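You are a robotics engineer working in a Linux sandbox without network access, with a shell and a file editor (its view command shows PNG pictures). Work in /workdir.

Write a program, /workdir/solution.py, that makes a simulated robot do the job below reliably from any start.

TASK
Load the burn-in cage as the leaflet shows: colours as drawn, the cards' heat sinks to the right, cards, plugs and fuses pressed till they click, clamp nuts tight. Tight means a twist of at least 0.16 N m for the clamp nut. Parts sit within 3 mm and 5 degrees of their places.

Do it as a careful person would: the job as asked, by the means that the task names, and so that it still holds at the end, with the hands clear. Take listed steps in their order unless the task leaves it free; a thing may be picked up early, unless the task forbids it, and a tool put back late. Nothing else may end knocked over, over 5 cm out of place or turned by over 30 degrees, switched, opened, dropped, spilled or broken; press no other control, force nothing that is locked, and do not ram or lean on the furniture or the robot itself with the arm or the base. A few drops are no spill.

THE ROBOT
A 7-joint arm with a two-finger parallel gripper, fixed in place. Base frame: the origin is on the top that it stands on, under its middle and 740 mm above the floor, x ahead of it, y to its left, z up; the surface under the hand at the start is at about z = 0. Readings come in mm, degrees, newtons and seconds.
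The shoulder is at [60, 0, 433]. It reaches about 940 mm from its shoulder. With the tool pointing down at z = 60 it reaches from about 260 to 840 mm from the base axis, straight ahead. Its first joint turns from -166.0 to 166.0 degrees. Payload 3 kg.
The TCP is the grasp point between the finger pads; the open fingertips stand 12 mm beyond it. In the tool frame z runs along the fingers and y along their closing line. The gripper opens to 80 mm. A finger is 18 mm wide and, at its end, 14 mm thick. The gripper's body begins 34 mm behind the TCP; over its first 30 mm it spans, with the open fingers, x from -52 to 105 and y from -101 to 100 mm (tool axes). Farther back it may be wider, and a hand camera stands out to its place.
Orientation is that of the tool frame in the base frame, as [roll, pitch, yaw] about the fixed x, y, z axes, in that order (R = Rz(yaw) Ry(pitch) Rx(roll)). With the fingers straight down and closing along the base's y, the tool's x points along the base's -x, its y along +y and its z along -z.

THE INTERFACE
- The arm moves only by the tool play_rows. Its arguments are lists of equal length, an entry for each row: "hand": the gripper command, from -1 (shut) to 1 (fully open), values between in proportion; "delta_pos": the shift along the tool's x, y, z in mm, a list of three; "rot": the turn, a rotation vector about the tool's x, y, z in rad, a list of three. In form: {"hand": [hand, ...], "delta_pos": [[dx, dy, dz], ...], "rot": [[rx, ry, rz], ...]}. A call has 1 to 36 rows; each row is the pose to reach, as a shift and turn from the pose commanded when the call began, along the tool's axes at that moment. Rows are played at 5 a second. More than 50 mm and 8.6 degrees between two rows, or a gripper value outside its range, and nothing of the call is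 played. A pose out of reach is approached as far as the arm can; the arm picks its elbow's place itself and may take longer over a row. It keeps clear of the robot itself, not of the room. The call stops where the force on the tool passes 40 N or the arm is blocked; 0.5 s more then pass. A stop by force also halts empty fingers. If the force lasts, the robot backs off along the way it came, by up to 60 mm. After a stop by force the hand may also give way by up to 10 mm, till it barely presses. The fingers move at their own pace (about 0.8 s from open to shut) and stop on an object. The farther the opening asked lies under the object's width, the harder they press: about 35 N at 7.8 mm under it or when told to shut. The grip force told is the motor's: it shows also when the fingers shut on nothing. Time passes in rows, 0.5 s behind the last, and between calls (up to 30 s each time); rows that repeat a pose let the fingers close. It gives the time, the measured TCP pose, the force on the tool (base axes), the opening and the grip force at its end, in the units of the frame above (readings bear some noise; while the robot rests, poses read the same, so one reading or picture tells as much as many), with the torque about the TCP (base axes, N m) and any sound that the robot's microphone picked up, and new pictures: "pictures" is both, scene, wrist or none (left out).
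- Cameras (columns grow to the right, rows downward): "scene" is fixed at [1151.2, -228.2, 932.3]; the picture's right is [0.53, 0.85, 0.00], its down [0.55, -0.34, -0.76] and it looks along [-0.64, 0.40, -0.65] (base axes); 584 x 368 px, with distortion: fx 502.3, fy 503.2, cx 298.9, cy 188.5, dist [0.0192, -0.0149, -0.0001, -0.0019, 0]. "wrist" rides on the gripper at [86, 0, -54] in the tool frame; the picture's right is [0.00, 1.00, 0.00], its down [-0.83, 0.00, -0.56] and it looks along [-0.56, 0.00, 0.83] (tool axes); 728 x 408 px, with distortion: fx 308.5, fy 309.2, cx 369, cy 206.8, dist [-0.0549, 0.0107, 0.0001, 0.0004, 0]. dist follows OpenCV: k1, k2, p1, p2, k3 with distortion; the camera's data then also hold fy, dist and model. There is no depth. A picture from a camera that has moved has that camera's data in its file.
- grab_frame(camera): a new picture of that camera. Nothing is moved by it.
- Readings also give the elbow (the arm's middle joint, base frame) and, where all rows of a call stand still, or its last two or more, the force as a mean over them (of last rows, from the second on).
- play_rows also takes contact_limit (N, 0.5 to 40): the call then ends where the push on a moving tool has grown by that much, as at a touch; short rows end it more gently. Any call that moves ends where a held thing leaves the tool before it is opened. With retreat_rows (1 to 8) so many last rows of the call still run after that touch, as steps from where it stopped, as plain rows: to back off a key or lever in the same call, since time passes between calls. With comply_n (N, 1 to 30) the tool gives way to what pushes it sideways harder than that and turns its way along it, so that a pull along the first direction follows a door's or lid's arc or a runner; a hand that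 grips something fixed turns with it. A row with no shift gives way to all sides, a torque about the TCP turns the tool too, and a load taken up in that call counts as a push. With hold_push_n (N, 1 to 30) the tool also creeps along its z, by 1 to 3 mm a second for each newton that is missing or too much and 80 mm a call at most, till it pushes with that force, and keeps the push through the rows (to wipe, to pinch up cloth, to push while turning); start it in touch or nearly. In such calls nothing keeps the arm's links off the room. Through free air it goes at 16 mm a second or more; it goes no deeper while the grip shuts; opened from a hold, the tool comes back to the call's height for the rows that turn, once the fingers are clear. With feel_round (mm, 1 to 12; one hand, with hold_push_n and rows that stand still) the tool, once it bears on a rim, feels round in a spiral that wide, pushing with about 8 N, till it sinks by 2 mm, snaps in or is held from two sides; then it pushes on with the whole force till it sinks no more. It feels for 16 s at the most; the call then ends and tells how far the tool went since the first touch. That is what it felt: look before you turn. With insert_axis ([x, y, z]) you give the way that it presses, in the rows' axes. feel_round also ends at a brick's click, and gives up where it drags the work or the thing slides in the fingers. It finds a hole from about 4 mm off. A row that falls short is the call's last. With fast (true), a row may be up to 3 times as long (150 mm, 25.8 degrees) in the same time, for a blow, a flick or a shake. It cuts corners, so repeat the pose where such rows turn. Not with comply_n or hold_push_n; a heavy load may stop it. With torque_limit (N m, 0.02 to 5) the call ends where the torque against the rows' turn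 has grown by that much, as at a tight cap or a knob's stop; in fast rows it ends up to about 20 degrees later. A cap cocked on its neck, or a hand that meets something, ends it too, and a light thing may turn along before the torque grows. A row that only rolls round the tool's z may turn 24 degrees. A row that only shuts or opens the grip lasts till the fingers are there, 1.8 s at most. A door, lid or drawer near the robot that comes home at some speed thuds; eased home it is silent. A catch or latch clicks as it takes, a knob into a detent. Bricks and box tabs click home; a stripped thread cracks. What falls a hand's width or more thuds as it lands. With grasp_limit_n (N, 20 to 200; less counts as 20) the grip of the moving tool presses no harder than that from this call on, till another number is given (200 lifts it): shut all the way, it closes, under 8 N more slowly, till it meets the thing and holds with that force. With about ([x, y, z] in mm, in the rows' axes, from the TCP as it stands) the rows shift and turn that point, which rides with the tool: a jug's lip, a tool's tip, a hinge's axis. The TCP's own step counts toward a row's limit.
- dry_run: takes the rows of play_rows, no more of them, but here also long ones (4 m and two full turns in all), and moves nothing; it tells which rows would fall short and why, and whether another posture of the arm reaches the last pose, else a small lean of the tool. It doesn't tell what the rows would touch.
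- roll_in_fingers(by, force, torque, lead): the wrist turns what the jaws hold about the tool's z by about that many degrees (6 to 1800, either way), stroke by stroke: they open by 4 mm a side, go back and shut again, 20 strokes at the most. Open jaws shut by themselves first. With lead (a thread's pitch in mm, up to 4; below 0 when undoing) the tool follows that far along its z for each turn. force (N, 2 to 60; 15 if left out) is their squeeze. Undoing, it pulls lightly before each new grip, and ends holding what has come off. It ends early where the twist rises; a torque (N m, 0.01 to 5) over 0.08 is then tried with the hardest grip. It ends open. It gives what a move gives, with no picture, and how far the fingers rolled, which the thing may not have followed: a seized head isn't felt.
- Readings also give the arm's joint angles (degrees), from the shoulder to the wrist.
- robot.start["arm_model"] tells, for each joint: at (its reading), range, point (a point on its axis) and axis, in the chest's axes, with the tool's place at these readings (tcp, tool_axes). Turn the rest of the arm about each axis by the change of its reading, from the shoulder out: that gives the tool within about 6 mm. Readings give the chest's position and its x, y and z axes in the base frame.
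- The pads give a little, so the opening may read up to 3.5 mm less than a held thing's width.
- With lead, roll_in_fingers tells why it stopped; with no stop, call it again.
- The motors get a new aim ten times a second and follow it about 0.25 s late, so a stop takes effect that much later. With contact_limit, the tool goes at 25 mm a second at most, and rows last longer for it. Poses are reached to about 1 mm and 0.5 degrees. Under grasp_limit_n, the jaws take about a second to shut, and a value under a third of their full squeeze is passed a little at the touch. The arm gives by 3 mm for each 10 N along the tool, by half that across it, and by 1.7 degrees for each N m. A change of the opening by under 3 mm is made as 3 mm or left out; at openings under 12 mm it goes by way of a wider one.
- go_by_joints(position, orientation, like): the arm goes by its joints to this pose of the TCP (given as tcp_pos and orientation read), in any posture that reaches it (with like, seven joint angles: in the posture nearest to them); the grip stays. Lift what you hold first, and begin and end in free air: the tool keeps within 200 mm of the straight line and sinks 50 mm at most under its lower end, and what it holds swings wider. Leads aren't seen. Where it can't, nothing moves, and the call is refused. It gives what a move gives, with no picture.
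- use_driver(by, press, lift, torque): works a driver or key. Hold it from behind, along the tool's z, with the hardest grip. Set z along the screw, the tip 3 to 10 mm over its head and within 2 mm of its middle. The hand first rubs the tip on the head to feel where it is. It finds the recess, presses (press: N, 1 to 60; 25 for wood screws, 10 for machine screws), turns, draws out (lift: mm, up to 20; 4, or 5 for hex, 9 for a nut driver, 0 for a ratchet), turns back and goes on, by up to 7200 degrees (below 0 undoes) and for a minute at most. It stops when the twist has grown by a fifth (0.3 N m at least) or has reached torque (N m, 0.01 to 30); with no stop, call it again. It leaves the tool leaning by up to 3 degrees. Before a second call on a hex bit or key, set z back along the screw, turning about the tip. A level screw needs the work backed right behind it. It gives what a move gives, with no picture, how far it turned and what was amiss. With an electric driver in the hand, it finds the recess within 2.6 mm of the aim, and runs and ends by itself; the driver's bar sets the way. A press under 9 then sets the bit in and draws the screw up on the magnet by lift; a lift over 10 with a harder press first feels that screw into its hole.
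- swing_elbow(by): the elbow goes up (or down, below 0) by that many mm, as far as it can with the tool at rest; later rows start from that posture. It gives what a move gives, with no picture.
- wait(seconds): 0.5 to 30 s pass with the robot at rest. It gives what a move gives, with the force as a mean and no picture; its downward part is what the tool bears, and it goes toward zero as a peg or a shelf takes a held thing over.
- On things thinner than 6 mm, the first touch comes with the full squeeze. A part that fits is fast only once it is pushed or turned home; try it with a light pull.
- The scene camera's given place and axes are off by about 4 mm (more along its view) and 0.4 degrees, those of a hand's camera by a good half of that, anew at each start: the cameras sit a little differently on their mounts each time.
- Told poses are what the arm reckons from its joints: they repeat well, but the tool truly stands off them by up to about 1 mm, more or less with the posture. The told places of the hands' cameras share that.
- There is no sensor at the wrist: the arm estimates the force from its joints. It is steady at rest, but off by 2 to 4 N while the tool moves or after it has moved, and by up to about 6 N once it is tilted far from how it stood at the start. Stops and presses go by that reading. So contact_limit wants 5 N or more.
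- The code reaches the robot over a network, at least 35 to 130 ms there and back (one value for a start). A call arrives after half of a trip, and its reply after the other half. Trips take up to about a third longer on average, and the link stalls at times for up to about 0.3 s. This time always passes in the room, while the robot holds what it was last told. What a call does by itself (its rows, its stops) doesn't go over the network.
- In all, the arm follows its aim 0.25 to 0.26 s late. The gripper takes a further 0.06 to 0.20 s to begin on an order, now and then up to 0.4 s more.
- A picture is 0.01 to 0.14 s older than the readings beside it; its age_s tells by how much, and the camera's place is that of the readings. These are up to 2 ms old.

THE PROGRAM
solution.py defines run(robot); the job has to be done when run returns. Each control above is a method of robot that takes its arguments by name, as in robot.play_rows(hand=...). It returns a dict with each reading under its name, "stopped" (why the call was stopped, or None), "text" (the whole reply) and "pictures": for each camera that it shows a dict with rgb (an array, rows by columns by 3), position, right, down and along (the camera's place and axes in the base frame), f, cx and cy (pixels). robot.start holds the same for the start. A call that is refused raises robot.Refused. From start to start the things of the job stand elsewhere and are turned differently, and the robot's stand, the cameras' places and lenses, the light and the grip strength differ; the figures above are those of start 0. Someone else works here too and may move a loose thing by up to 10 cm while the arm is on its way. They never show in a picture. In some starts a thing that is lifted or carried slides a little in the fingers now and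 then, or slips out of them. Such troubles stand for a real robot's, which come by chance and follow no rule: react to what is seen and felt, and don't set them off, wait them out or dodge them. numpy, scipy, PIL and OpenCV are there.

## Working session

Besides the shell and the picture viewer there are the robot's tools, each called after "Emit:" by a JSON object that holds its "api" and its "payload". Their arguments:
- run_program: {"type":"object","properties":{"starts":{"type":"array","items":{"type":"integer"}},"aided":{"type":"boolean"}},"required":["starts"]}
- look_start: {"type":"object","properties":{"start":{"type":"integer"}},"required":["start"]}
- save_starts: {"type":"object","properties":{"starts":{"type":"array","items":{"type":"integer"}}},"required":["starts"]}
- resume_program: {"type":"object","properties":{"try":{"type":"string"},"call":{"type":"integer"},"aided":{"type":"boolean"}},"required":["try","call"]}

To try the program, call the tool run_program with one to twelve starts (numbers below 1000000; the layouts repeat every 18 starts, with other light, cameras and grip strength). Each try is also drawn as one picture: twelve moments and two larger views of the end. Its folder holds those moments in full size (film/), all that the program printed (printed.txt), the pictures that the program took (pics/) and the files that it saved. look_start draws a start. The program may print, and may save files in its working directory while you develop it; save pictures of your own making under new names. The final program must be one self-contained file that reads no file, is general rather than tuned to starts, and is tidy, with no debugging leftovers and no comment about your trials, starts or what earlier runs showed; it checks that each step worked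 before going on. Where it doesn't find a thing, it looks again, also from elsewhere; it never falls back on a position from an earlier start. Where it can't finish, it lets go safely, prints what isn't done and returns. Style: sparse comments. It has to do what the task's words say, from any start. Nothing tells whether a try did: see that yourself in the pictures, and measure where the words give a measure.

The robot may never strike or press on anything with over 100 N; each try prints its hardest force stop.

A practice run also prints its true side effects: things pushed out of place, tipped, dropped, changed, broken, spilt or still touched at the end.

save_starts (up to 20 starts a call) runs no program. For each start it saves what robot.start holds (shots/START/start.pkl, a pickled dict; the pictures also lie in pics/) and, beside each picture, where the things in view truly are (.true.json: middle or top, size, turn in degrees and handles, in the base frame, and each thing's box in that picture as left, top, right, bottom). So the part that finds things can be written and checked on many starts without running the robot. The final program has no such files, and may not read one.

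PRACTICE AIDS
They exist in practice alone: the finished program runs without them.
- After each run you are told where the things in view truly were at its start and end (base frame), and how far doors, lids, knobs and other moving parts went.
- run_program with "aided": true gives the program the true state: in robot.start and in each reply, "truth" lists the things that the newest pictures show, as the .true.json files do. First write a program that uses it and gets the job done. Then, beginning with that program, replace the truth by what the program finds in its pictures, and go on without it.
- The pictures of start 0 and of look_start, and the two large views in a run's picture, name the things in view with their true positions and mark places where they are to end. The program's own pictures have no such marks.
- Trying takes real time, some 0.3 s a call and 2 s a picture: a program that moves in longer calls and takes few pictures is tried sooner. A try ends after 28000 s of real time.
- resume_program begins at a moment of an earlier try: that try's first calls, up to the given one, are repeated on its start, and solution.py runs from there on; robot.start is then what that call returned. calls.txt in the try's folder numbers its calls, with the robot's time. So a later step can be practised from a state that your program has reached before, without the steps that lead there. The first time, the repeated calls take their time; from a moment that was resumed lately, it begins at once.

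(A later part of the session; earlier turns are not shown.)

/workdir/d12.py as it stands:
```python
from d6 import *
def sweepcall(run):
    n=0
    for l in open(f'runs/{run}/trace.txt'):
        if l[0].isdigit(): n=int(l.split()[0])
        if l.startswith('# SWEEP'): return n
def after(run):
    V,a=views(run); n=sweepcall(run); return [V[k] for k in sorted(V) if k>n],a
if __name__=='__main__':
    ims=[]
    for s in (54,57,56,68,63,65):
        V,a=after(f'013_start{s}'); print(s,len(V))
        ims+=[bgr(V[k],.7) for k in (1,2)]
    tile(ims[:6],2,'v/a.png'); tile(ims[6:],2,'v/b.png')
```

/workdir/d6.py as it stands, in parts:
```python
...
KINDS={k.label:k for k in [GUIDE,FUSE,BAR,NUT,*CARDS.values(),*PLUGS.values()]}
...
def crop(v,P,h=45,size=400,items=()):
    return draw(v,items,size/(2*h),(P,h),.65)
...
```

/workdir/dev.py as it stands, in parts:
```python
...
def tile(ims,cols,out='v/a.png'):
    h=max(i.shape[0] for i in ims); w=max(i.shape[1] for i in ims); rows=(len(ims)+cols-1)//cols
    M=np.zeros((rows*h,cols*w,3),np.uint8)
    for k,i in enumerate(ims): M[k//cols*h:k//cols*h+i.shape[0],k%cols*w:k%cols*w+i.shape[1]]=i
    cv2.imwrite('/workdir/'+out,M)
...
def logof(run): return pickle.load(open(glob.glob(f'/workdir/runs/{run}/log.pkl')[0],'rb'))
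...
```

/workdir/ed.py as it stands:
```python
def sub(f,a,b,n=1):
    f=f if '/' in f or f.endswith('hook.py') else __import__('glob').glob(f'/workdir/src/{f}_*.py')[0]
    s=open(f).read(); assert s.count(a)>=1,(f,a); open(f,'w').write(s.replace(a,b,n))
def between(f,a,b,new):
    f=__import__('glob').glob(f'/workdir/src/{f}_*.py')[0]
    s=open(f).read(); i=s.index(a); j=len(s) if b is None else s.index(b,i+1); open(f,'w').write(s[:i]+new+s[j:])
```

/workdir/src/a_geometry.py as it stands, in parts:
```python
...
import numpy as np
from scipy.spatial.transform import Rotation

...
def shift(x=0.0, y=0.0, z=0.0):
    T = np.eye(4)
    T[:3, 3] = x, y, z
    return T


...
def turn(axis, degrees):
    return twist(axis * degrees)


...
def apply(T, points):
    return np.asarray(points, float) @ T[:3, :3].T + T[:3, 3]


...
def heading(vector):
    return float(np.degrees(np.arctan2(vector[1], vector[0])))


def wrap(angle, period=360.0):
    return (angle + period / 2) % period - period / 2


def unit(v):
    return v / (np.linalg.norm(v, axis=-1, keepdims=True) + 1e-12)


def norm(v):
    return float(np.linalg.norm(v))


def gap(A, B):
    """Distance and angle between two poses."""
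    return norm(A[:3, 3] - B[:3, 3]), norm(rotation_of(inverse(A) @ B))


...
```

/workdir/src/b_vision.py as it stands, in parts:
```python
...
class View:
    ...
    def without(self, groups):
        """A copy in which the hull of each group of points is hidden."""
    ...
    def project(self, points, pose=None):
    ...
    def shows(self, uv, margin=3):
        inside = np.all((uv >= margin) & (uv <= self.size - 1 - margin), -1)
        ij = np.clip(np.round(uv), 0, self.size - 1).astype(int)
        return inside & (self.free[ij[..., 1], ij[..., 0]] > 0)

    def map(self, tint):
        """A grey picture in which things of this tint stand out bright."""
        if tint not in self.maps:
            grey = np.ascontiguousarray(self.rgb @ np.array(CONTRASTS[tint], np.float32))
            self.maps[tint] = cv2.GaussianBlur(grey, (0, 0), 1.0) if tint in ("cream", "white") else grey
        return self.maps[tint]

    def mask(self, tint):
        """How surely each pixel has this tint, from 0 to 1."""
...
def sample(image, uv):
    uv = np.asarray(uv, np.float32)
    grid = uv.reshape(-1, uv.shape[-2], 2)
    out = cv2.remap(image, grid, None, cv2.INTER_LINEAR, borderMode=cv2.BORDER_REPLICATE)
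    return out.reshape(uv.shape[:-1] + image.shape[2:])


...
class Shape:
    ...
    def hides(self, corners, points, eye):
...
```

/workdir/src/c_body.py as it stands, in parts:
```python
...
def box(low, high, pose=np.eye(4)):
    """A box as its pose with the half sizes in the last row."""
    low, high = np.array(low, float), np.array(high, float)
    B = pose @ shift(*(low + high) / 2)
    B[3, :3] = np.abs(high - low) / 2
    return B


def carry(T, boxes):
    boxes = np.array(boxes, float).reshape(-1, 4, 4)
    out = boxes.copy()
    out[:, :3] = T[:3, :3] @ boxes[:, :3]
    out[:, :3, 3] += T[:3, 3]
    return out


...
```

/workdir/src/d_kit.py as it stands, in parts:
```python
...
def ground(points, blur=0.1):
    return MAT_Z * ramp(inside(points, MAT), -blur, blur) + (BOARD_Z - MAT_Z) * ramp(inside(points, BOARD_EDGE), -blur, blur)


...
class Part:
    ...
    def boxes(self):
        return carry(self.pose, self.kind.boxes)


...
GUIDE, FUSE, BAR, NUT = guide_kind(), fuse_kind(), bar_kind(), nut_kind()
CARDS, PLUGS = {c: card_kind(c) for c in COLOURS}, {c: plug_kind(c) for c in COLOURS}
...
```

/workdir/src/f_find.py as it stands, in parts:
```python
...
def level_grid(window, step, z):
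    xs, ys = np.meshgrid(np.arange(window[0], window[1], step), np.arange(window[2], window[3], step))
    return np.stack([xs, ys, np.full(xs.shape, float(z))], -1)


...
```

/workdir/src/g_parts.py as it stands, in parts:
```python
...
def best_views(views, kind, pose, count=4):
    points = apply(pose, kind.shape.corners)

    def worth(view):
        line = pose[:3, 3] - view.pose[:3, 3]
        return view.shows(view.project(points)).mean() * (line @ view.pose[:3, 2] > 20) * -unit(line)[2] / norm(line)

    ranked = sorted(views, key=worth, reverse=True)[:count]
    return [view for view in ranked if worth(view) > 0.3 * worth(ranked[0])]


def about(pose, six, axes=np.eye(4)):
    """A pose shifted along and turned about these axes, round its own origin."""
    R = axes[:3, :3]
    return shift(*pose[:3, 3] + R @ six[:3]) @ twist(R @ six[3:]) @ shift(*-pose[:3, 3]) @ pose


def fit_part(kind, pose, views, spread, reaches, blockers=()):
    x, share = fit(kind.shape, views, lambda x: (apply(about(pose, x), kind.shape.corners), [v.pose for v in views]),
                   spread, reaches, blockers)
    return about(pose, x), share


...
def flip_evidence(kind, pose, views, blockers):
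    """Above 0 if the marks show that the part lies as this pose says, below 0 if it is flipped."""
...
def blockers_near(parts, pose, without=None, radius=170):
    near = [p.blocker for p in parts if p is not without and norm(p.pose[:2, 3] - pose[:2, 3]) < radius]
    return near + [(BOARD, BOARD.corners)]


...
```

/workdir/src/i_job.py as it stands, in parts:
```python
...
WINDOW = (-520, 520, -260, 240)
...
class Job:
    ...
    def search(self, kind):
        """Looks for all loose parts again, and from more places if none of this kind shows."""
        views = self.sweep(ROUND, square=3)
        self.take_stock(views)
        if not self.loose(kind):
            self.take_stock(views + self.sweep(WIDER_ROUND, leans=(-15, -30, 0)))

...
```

View /workdir/v/a.png

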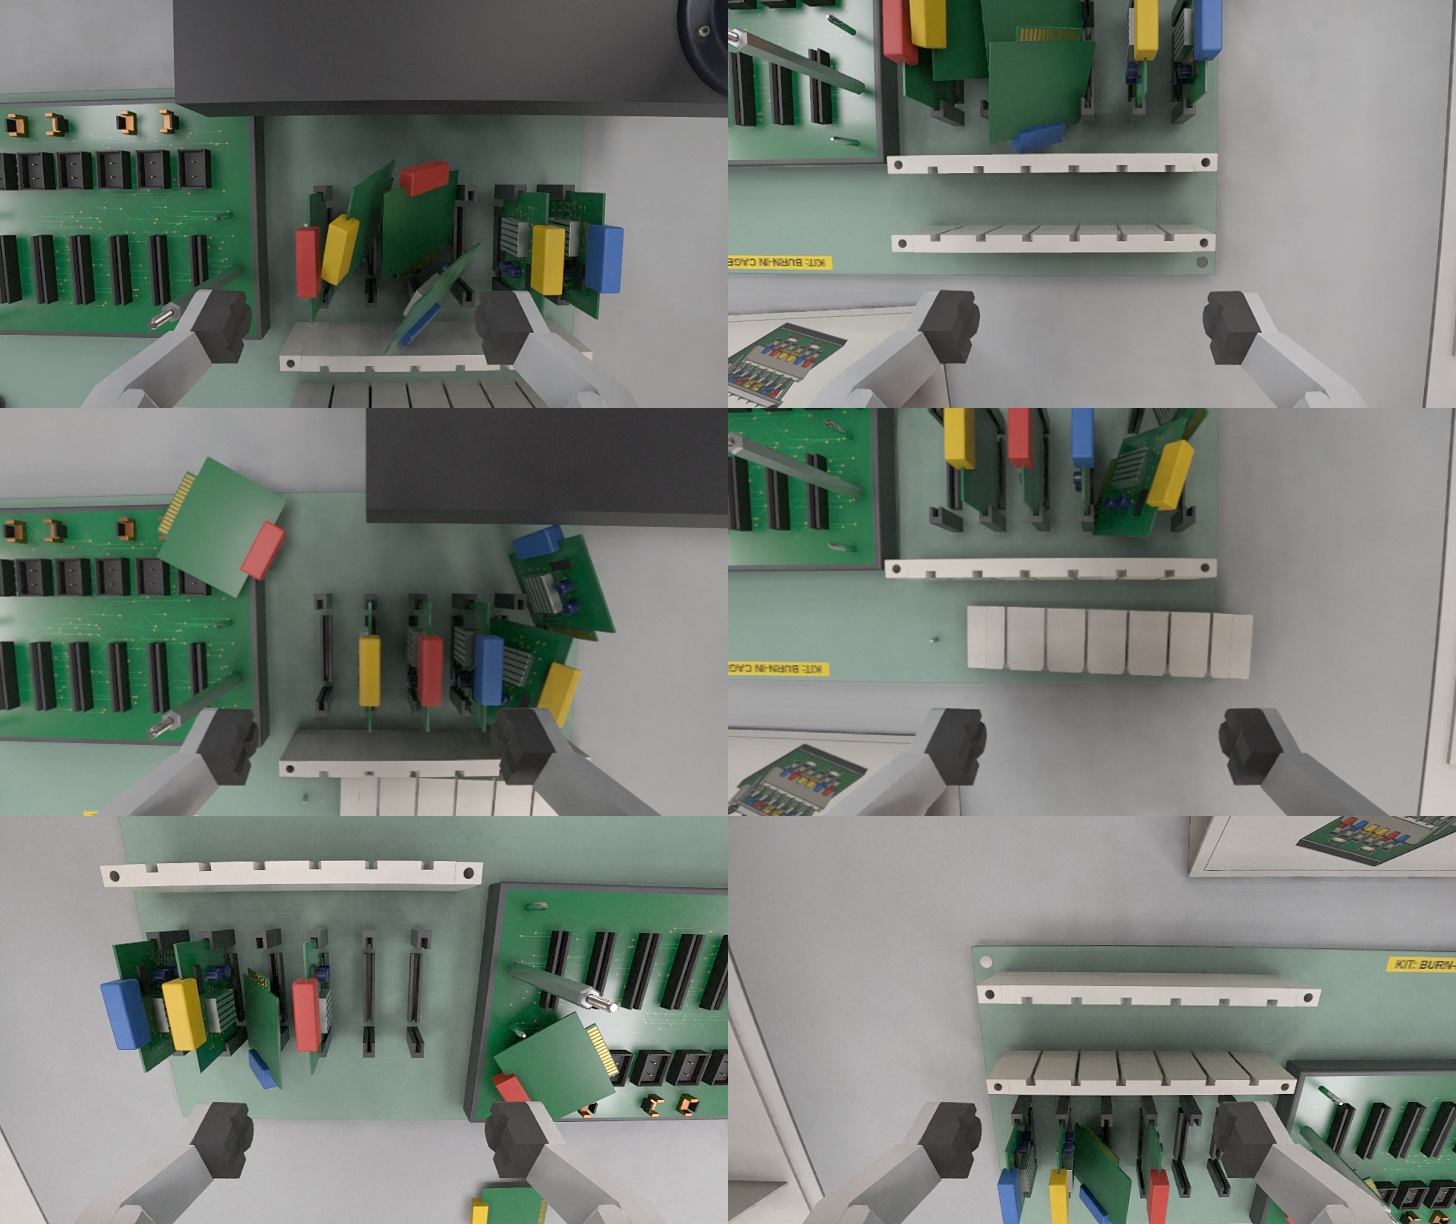

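View /workdir/v/b.png

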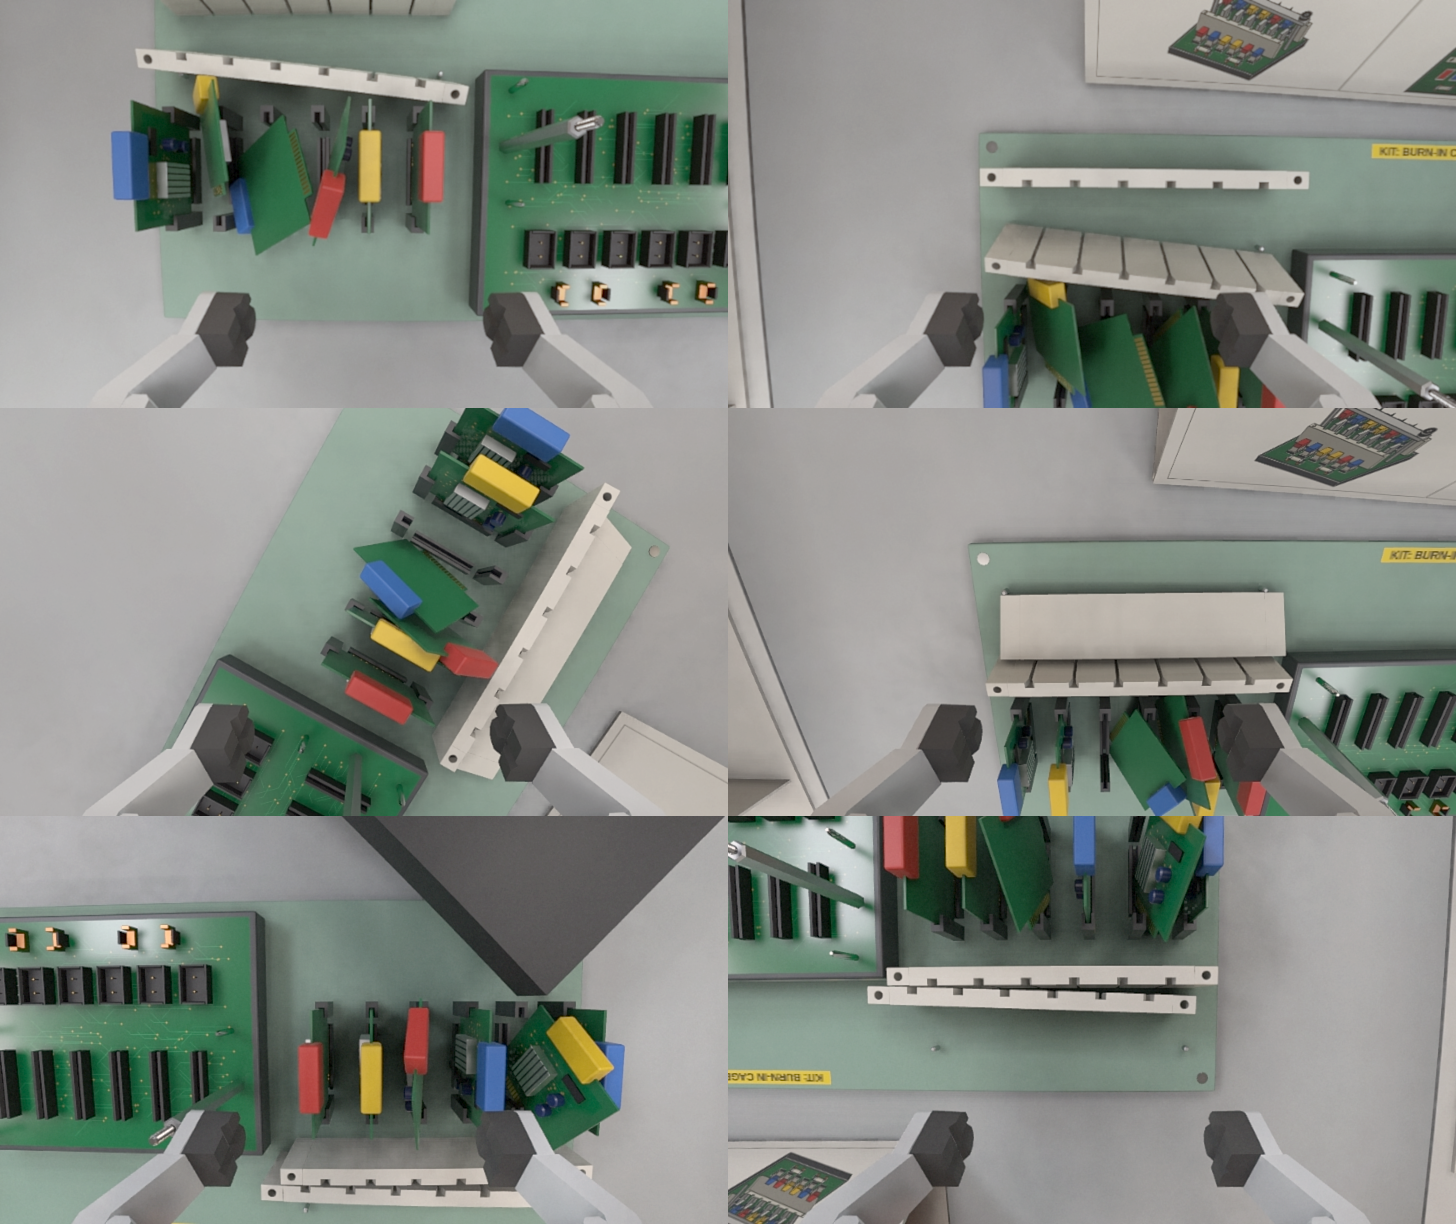

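```bash
cd /workdir && cp -r src src_bak1 && cat > src/g_pcards.py <<'E'


# ---------------------------------------------------------------- finding a card that has fallen

HANDLE = np.array([0.0, 0.0, 32.0])
HANDLE_PROBES = np.array(list(itertools.product((-4, 4), np.linspace(-18, 18, 7), (26, 38))), float)
PLATE_PROBES = np.array([(0, y, z) for y in np.linspace(-36, 36, 9) for z in np.linspace(-26, 26, 7)
                         if abs(y) > 30 or z < -20 or 15 < z < 20], float)


class Clues:
    """What the views say for and against a card's handle or plate at a place, beside the known things."""

    def __init__(self, kind, views, known, fixtures):
        self.views, self.maps = views, []
        alike = [p.boxes[0] for p in known if p.kind.colour == kind.colour] + list(fixtures["leaflet"])
        others = np.concatenate([p.boxes for p in known] + [boxes for name, boxes in fixtures.items() if name != "unknown"])
        for view in views:
            colour, green = view.mask(kind.colour), view.mask("green")
            new, bare = (view.without(map(corners_of, boxes)).free for boxes in (alike, others))
            handle = colour * new - (1 - colour) * (1 - 0.7 * np.maximum(green, 1 - bare))
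            plate = green * (0.4 + 0.6 * bare) - (1 - green) * (1 - colour) * (0.2 + 0.8 * bare)
            self.maps.append([cv2.GaussianBlur((m * view.free).astype(np.float32), (0, 0), 1.5) for m in (handle, plate)])

    def support(self, points, layer):
        total, count = 0, 1.0
        for view, maps in zip(self.views, self.maps):
            uv = view.project(points)
            shown = view.shows(uv) & ((points - view.pose[:3, 3]) @ view.pose[:3, 2] > 20)
            total, count = total + shown * sample(maps[layer], uv), count + shown
        return total / count

    def handles(self, window, count):
        """The likeliest places of a handle."""
        points = np.array([level_grid(window, 6, z) for z in range(6, 140, 6)])
        scores = gaussian_filter(np.array([self.support(level, 0) for level in points]), 0.7)
        peaks = (scores == maximum_filter(scores, 7)) & (scores > 0)
        return points[peaks][np.argsort(-scores[peaks])][:count]

    def score(self, places, turns):
        handle, plate = (places[:, None] + (probes - HANDLE) @ np.swapaxes(turns, 1, 2) for probes in (HANDLE_PROBES, PLATE_PROBES))
        sunk = np.clip(ground(plate) - plate[..., 2], 0, None).max(1)
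        return self.support(handle, 0).mean(1) + 0.7 * self.support(plate, 1).mean(1) - sunk / 30

    def poses(self, handle):
        """Unlike poses of a card with its handle about here, the likeliest first: a random search."""
        rng, keep, brood = np.random.default_rng(0), 60, 24
        places, turns = rng.normal(handle, 4, (4000, 3)), Rotation.from_quat(rng.normal(size=(4000, 4))).as_matrix()
        best = np.argsort(-self.score(places, turns))[:keep]
        for reach in np.geomspace(3.5, 0.7, 9):
            steps = rng.normal(0, reach, (keep * brood, 6)) * (np.arange(keep * brood) % brood > 0)[:, None]
            places = np.repeat(places[best], brood, 0) + steps[:, :3]
            turns = np.repeat(turns[best], brood, 0) @ Rotation.from_rotvec(steps[:, 3:] * (2, 4, 2), degrees=True).as_matrix()
            scores = self.score(places, turns)
            best = scores.reshape(keep, brood).argmax(1) + brood * np.arange(keep)
        found = []
        for k in best[np.argsort(-scores[best])]:
            pose = shift(*places[k] - turns[k] @ HANDLE)
            pose[:3, :3] = turns[k]
            if all(min(gap(pose, other @ same)[1] for same in (np.eye(4), turn(Z, 180))) > 12 for other in found):
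                found.append(pose)
        return found


def fit_fallen_card(kind, handle, views, known, fixtures):
    """The card that best explains a handle seen about here."""
    views = best_views(views, kind, shift(*handle - HANDLE), 6)
    clues, blockers, found = Clues(kind, views, known, fixtures), blockers_near(known, shift(*handle)), []
    for start in clues.poses(handle)[:6]:
        pose, share = fit_part(kind, start, views, (3, 3, 3, 5, 5, 5), (5, 4, 3, 3, 2, 2), blockers)
        found.append(Part(kind, pose, (share + clues.score(apply(pose, HANDLE)[None], pose[None, :3, :3])[0]) / 2))
        found[-1].share = share
    part = max(found, key=lambda part: part.score)
    part.all = found
    part.evidence = flip_evidence(kind, part.pose, views, blockers)
    if part.evidence < 0:
        part.pose = part.pose @ kind.flip
    return part
E
python3 - <<'E'
from ed import *
sub('a','from scipy.spatial','from scipy.ndimage import gaussian_filter, maximum_filter\nfrom scipy.spatial')
sub('c','''def carry(T, boxes):''','''def corners_of(B):
    return apply(B, np.array(list(itertools.product((-1, 1), repeat=3))) * B[3, :3])


def carry(T, boxes):''')
E
sed -i "s#glob.glob(f'/workdir/src/{f}_\*.py')\[0\]#glob.glob(f'/workdir/src/{f}*.py')[0]#g" ed.py; mv src/g_pcards.py src/g2_cards.py; mv src/g_parts.py src/g1_parts.py; cat ed.py; ls src
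cat > d13.py <<'E'
from d12 import *
def rack_boxes(cards):
    parts=[((-6,s*36,-42),(6,s*47,-4)) for s in (1,-1)]+[((-4,-36,-42),(4,36,-28))]
    return np.array([box(lo,hi,p) for p in cards for lo,hi in parts])
def case(s):
    run=f'013_start{s}'; V,a=after(run); log=logof(run)
    T=[l for l in log if l[0]=='grab_frame'][-1][2]['truth']
    tr=[(t['name'],apply(a['base'],t['centre']),t['tilt'],wrap(t['yaw']+heading(a['base'][:,0]))) for t in T]
    known=[]; fallen=[]
    for name,c,tilt,yaw in tr:
        if 'driver' in name:
            k=CARDS[name.split()[0]]
            if tilt<=4: known.append(Part(k,shift(c[0]-1.2,c[1],50)))
            else: fallen.append((k,c,tilt,yaw))
        elif 'guide' in name and tilt<10: known.append(Part(GUIDE,shift(*c)@turn(Z,yaw)))
    known+=[Part(KINDS[p['kind']],p['pose']) for p in a['parts'] if 'card' not in p['kind'] and p['kind']!='guide']
    fx=dict(a['fixtures']); fx.pop('x',None); fx['rack']=rack_boxes([shift(-174-36*k,18,50) for k in range(6)])
    return V,a,known,fallen,fx
if __name__=='__main__':
  res={}
  for s in map(int,sys.argv[1:]):
    V,a,known,fallen,fx=case(s); ims=[]; res[s]=[]
    for k,c,tilt,yaw in fallen:
        t=time.time(); H=Clues(k,V[:5],known,fx).handles(WINDOW,3); t1=time.time()-t
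        d=[norm(h-c) for h in H]; print(s,k.label,c.round(),tilt,'handles',np.round(d),round(t1,1),end=' ')
        if not len(H): print(); continue
        h=H[np.argmin(np.abs(np.array(d)-32))]
        t=time.time(); p=fit_fallen_card(k,h,V,known,fx)
        print('-> err',round(norm(apply(p.pose,(1.5,0,0))-c),1),'tilt',round(np.degrees(np.arccos(p.pose[2,2]))),'yaw',round(heading(p.pose[:,0])),round(yaw),'ev',round(p.evidence,1),[(round(q.score,2),round(q.share,2)) for q in p.all],round(time.time()-t,1))
        res[s].append((k.label,p.pose))
        for v in best_views(V,k,p.pose,2): ims.append(crop(v,p.pose[:3,3],90,300,[(k.shape,p.pose)]))
    tile(ims,6,f'v/f{s}.png'); pickle.dump(res[s],open(f'v/f{s}.pkl','wb'))
E
(python3 d13.py 54 57 56 > v/o1.txt 2>&1 &) ; python3 d13.py 68 63 65 > v/o2.txt 2>&1; sleep 15; cat v/o1.txt v/o2.txt
```

```text
def sub(f,a,b,n=1):
    f=f if '/' in f or f.endswith('hook.py') else __import__('glob').glob(f'/workdir/src/{f}_*.py')[0]
    s=open(f).read(); assert s.count(a)>=1,(f,a); open(f,'w').write(s.replace(a,b,n))
def between(f,a,b,new):
    f=__import__('glob').glob(f'/workdir/src/{f}_*.py')[0]
    s=open(f).read(); i=s.index(a); j=len(s) if b is None else s.index(b,i+1); open(f,'w').write(s[:i]+new+s[j:])
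a_geometry.py
b_vision.py
c_body.py
d_kit.py
e_arm.py
f_find.py
g1_parts.py
g2_cards.py
h_plan.py
i_job.py
54 red card [-247.   -3.   43.] 72 handles [ 31.  98. 101.] 1.1 -> err 1.8 tilt 74 yaw -16 -19 ev 26.8 [(np.float64(0.97), 0.75), (np.float64(0.63), 0.1), (np.float64(0.63), 0.14), (np.float64(0.62), 0.18), (np.float64(0.58), 0.16), (np.float64(0.62), 0.21)] 3.9
54 yellow card [-205.   -1.   58.] 32 handles [ 30. 253. 297.] 0.6 -> err 0.2 tilt 32 yaw -22 -22 ev -19.8 [(np.float64(0.91), 0.75), (np.float64(0.61), 0.15), (np.float64(0.58), 0.13), (np.float64(0.63), 0.19), (np.float64(0.91), 0.75), (np.float64(0.58), 0.15)] 3.3
54 blue card [-253.   49.   55.] 126 handles [33. 91. 41.] 0.8 -> err 12.6 tilt 113 yaw -19 -38 ev 25.7 [(np.float64(0.48), 0.32), (np.float64(0.42), 0.2), (np.float64(0.42), 0.11), (np.float64(0.52), 0.32), (np.float64(0.42), 0.18), (np.float64(0.39), 0.12)] 5.0
57 blue card [-339.  -33.   48.] 90 handles [ 32.  90. 406.] 1.2 -> err 2.0 tilt 78 yaw 24 23 ev -4.6 [(np.float64(0.48), 0.73), (np.float64(0.49), 0.57), (np.float64(0.47), 0.56), (np.float64(0.12), 0.29), (np.float64(0.16), 0.26), (np.float64(0.1), 0.21)] 4.9
57 yellow card [-316.   34.   42.] 37 handles [ 30. 319. 357.] 0.7 -> err 12.6 tilt 63 yaw 167 -20 ev 11.4 [(np.float64(0.56), 0.25), (np.float64(0.67), 0.44), (np.float64(0.64), 0.39), (np.float64(0.56), 0.33), (np.float64(0.58), 0.31), (np.float64(0.56), 0.27)] 4.7
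57 red card [-105.  -73.   40.] 97 handles [ 30. 106.] 0.4 -> err 0.5 tilt 96 yaw -10 -17 ev 28.6 [(np.float64(0.82), 0.7), (np.float64(0.5), 0.27), (np.float64(0.81), 0.7), (np.float64(0.82), 0.7), (np.float64(0.56), 0.28), (np.float64(0.81), 0.7)] 3.4
56 yellow card [ -59. -234.    8.] 94 handles [ 30. 413. 421.] 0.6 -> err 0.6 tilt 94 yaw 16 1 ev -34.5 [(np.float64(0.86), 0.69), (np.float64(0.86), 0.69), (np.float64(0.76), 0.5), (np.float64(0.43), 0.22), (np.float64(0.46), 0.27), (np.float64(0.47), 0.32)] 3.9
56 red card [-72. -38.  49.] 96 handles [55.] 0.9 -> err 29.8 tilt 152 yaw -152 46 ev 88.7 [(np.float64(0.41), 0.17), (np.float64(0.31), 0.14), (np.float64(0.33), 0.14), (np.float64(0.32), 0.12), (np.float64(0.29), 0.11), (np.float64(0.26), 0.13)] 2.9
56 blue card [-289.   -4.   41.] 90 handles [ 29.  66. 171.] 0.5 -> err 0.8 tilt 90 yaw -3 -3 ev -71.9 [(np.float64(0.81), 0.77), (np.float64(0.66), 0.46), (np.float64(0.66), 0.56), (np.float64(0.45), 0.23), (np.float64(0.32), 0.15), (np.float64(0.31), 0.15)] 3.8
68 red card [-234.   16.   61.] 38 handles [31. 75. 57.] 0.6 -> err 0.6 tilt 39 yaw -14 -14 ev 8.1 [(np.float64(0.44), 0.1), (np.float64(0.5), 0.13), (np.float64(0.49), 0.14), (np.float64(0.84), 0.76), (np.float64(0.49), 0.2), (np.float64(0.38), 0.11)] 3.4
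68 yellow card [-323.   40.   41.] 90 handles [ 31. 322. 349.] 0.6 -> err 1.1 tilt 90 yaw 7 7 ev -18.8 [(np.float64(0.86), 0.72), (np.float64(0.53), 0.16), (np.float64(0.46), 0.15), (np.float64(0.4), 0.13)] 3.8
68 blue card [-280.    6.   46.] 120 handles [36. 60. 77.] 0.5 -> err 27.5 tilt 90 yaw 5 -10 ev 4.6 [(np.float64(0.64), 0.27), (np.float64(0.52), 0.11), (np.float64(0.55), 0.14), (np.float64(0.53), 0.13), (np.float64(0.53), 0.14), (np.float64(0.52), 0.1)] 2.9
63 red card [-224.   35.   56.] 41 handles [28. 70. 81.] 0.7 -> err 2.3 tilt 41 yaw 3 1 ev -8.7 [(np.float64(0.77), 0.69), (np.float64(0.76), 0.68), (np.float64(0.65), 0.48), (np.float64(0.51), 0.27), (np.float64(0.45), 0.22), (np.float64(0.45), 0.16)] 4.4
63 blue card [-251.    7.   45.] 44 handles [ 33.  85. 100.] 0.6 -> err 1.1 tilt 46 yaw 1 0 ev 46.0 [(np.float64(1.07), 0.86), (np.float64(1.06), 0.85), (np.float64(0.95), 0.61), (np.float64(0.69), 0.22), (np.float64(0.63), 0.16), (np.float64(0.62), 0.15)] 4.7
65 red card [-241.   19.   61.] 50 handles [32. 83. 56.] 0.6 -> err 0.9 tilt 50 yaw 0 0 ev -17.6 [(np.float64(0.85), 0.72), (np.float64(0.83), 0.67), (np.float64(0.53), 0.2), (np.float64(0.84), 0.72), (np.float64(0.45), 0.18), (np.float64(0.4), 0.16)] 3.2
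65 yellow card [-330.   23.   60.] 47 handles [ 32. 376. 338.] 0.7 -> err 2.5 tilt 48 yaw -180 0 ev -4.7 [(np.float64(0.55), 0.23), (np.float64(0.87), 0.74), (np.float64(0.59), 0.3), (np.float64(0.67), 0.47), (np.float64(0.87), 0.74), (np.float64(0.56), 0.27)] 3.7
```

```bash
cd /workdir && python3 - <<'E'
import cv2,numpy as np
A=[cv2.imread(f'v/f{s}.png') for s in (54,57,68,65)]
cv2.imwrite('v/a.png',np.vstack([np.hstack([A[0][:,1200:],A[1][:,:1200]]),np.hstack([A[2][:,1200:],A[3][:,:1200]])]))
E
```

```text
(no output)
```

View /workdir/v/a.png

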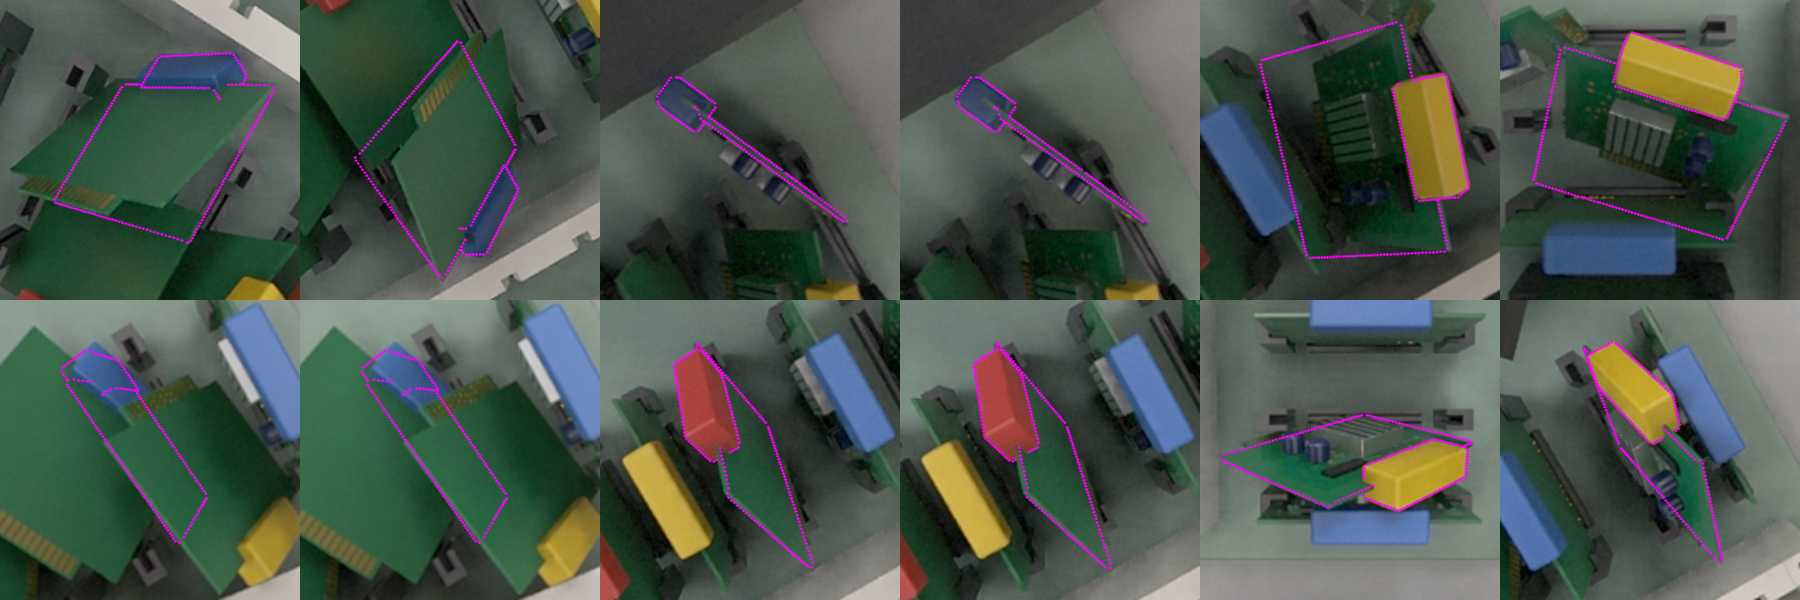

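```bash
cd /workdir && sed -i "s#/{f}_\*.py#/{f}*.py#g" ed.py && python3 - <<'E'
from ed import *
between('g2','def fit_fallen_card',None,'''def heat_sink_evidence(pose, views, blockers):
    """Above 0 if the heat sink is on the side that this pose says: there it hides the plate's green."""
    evidence = 0.0
    for view in views:
        facing = unit(view.pose[:3, 3] - pose[:3, 3]) @ pose[:3, 0]
        points = apply(pose, np.vstack([SINK_PROBES * (np.sign(facing), np.sign(facing), 1), PLATE_PROBES]))
        uv, sink = view.project(points), np.arange(len(points)) < len(SINK_PROBES)
        shown = view.shows(uv) & ~np.any([shape.hides(corners, points, view.pose[:3, 3]) for shape, corners in blockers], 0)
        if (shown & sink).any() and (shown & ~sink).any():
            green = sample(view.mask("green"), uv)
            evidence += facing * shown[sink].mean() * (0.6 * green[shown & ~sink].mean() - green[shown & sink].mean())
    return evidence


def fit_fallen_card(kind, handle, views, known, fixtures):
    """The card that best explains a handle seen about here."""
    views = best_views(views, kind, shift(*handle - HANDLE), 6)
    clues, blockers = Clues(kind, views, known, fixtures), blockers_near(known, shift(*handle))

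    def fitted(start):
        pose, share = fit_part(kind, start, views, (3, 3, 3, 5, 5, 5), (5, 4, 4, 3, 2), blockers)
        return Part(kind, pose, 0.75 * share + 0.25 * clues.score(apply(pose, HANDLE)[None], pose[None, :3, :3])[0])

    part = max(map(fitted, clues.poses(handle)[:8]), key=lambda part: part.score)
    for axis, angle in [(Y, a) for a in (15, -15, 30, -30, 45, -45, 90, -90)] + [(w, a) for w in (X, Z) for a in (12, -12, 25, -25)]:
        if part.score < 0.75:
            part = max(part, fitted(part.pose @ shift(*HANDLE) @ turn(axis, angle) @ shift(*-HANDLE)), key=lambda part: part.score)
    part.evidence = heat_sink_evidence(part.pose, views, blockers)
    if part.evidence < 0:
        part.pose = part.pose @ kind.flip
    return fitted(part.pose) if 0 else part
''')
sub('g2','''

class Clues''','''SINK_PROBES = np.array(list(itertools.product((5,), np.linspace(-17, 0, 4), np.linspace(-14, 6, 4))))


class Clues''')
between('g1','    ranked = sorted(views','def about','''    ranked, chosen = sorted(views, key=worth, reverse=True), []
    for view in ranked:
        if worth(view) > 0.3 * worth(ranked[0]) and all(norm((view.pose - other.pose)[:3, 3]) > 20 for other in chosen):
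            chosen.append(view)
    return chosen[:count]


''')
E
sed -i "s/\[(round(q.score,2),round(q.share,2)) for q in p.all\]/round(p.score,2)/; s/round(p.evidence,1)/round(p.evidence,2)/; s/Clues(k,V\[:5\]/Clues(k,V[:5] if s!=56 else V/" d13.py
(python3 d13.py 54 57 56 > v/o1.txt 2>&1 &) ; python3 d13.py 68 63 65 > v/o2.txt 2>&1; sleep 15; cat v/o1.txt v/o2.txt
```

```text
54 red card [-247.   -3.   43.] 72 handles [ 31.  98. 101.] 0.5 -> err 0.9 tilt 73 yaw -17 -19 ev -1.57 0.79 3.1
54 yellow card [-205.   -1.   58.] 32 handles [ 30. 253. 297.] 0.5 -> err 0.2 tilt 32 yaw -22 -22 ev 0.7 0.83 3.6
54 blue card [-253.   49.   55.] 126 handles [33. 91. 41.] 0.5 -> err 1.7 tilt 124 yaw -38 -38 ev -0.93 0.65 6.9
57 blue card [-339.  -33.   48.] 90 handles [ 32.  90. 406.] 0.6 -> err 0.3 tilt 90 yaw 23 23 ev -0.62 0.69 5.7
57 yellow card [-316.   34.   42.] 37 handles [ 30. 319. 357.] 0.5 -> err 0.8 tilt 38 yaw -20 -20 ev 0.86 0.87 3.7
57 red card [-105.  -73.   40.] 97 handles [ 30. 106.] 0.5 -> err 0.6 tilt 96 yaw -9 -17 ev -1.11 0.79 3.4
56 yellow card [ -59. -234.    8.] 94 handles [ 30. 413. 421.] 1.6 -> err 0.6 tilt 94 yaw 16 1 ev 0.75 0.77 1.9
56 red card [-72. -38.  49.] 96 handles [33. 48.] 1.6 -> err 0.6 tilt 97 yaw 53 46 ev -0.95 0.66 5.2
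56 blue card [-289.   -4.   41.] 90 handles [ 34.  60. 412.] 1.7 -> err 0.8 tilt 90 yaw -3 -3 ev -0.92 0.79 3.2
68 red card [-234.   16.   61.] 38 handles [31. 75. 57.] 0.5 -> err 0.6 tilt 39 yaw -14 -14 ev 0.51 0.78 3.4
68 yellow card [-323.   40.   41.] 90 handles [ 31. 322. 349.] 0.6 -> err 1.0 tilt 90 yaw 7 7 ev 1.03 0.78 2.9
68 blue card [-280.    6.   46.] 120 handles [36. 60. 77.] 0.5 -> err 26.3 tilt 88 yaw 5 -10 ev 0.36 0.41 6.3
63 red card [-224.   35.   56.] 41 handles [28. 70. 81.] 0.5 -> err 1.6 tilt 42 yaw 1 1 ev -0.17 0.74 6.9
63 blue card [-251.    7.   45.] 44 handles [ 33.  85. 100.] 0.7 -> err 0.9 tilt 46 yaw 2 0 ev 1.4 0.97 3.6
65 red card [-241.   19.   61.] 50 handles [32. 83. 56.] 0.5 -> err 0.8 tilt 50 yaw 0 0 ev 0.86 0.8 3.4
65 yellow card [-330.   23.   60.] 47 handles [ 32. 376. 338.] 0.5 -> err 1.2 tilt 48 yaw 0 0 ev -1.14 0.79 3.3
```

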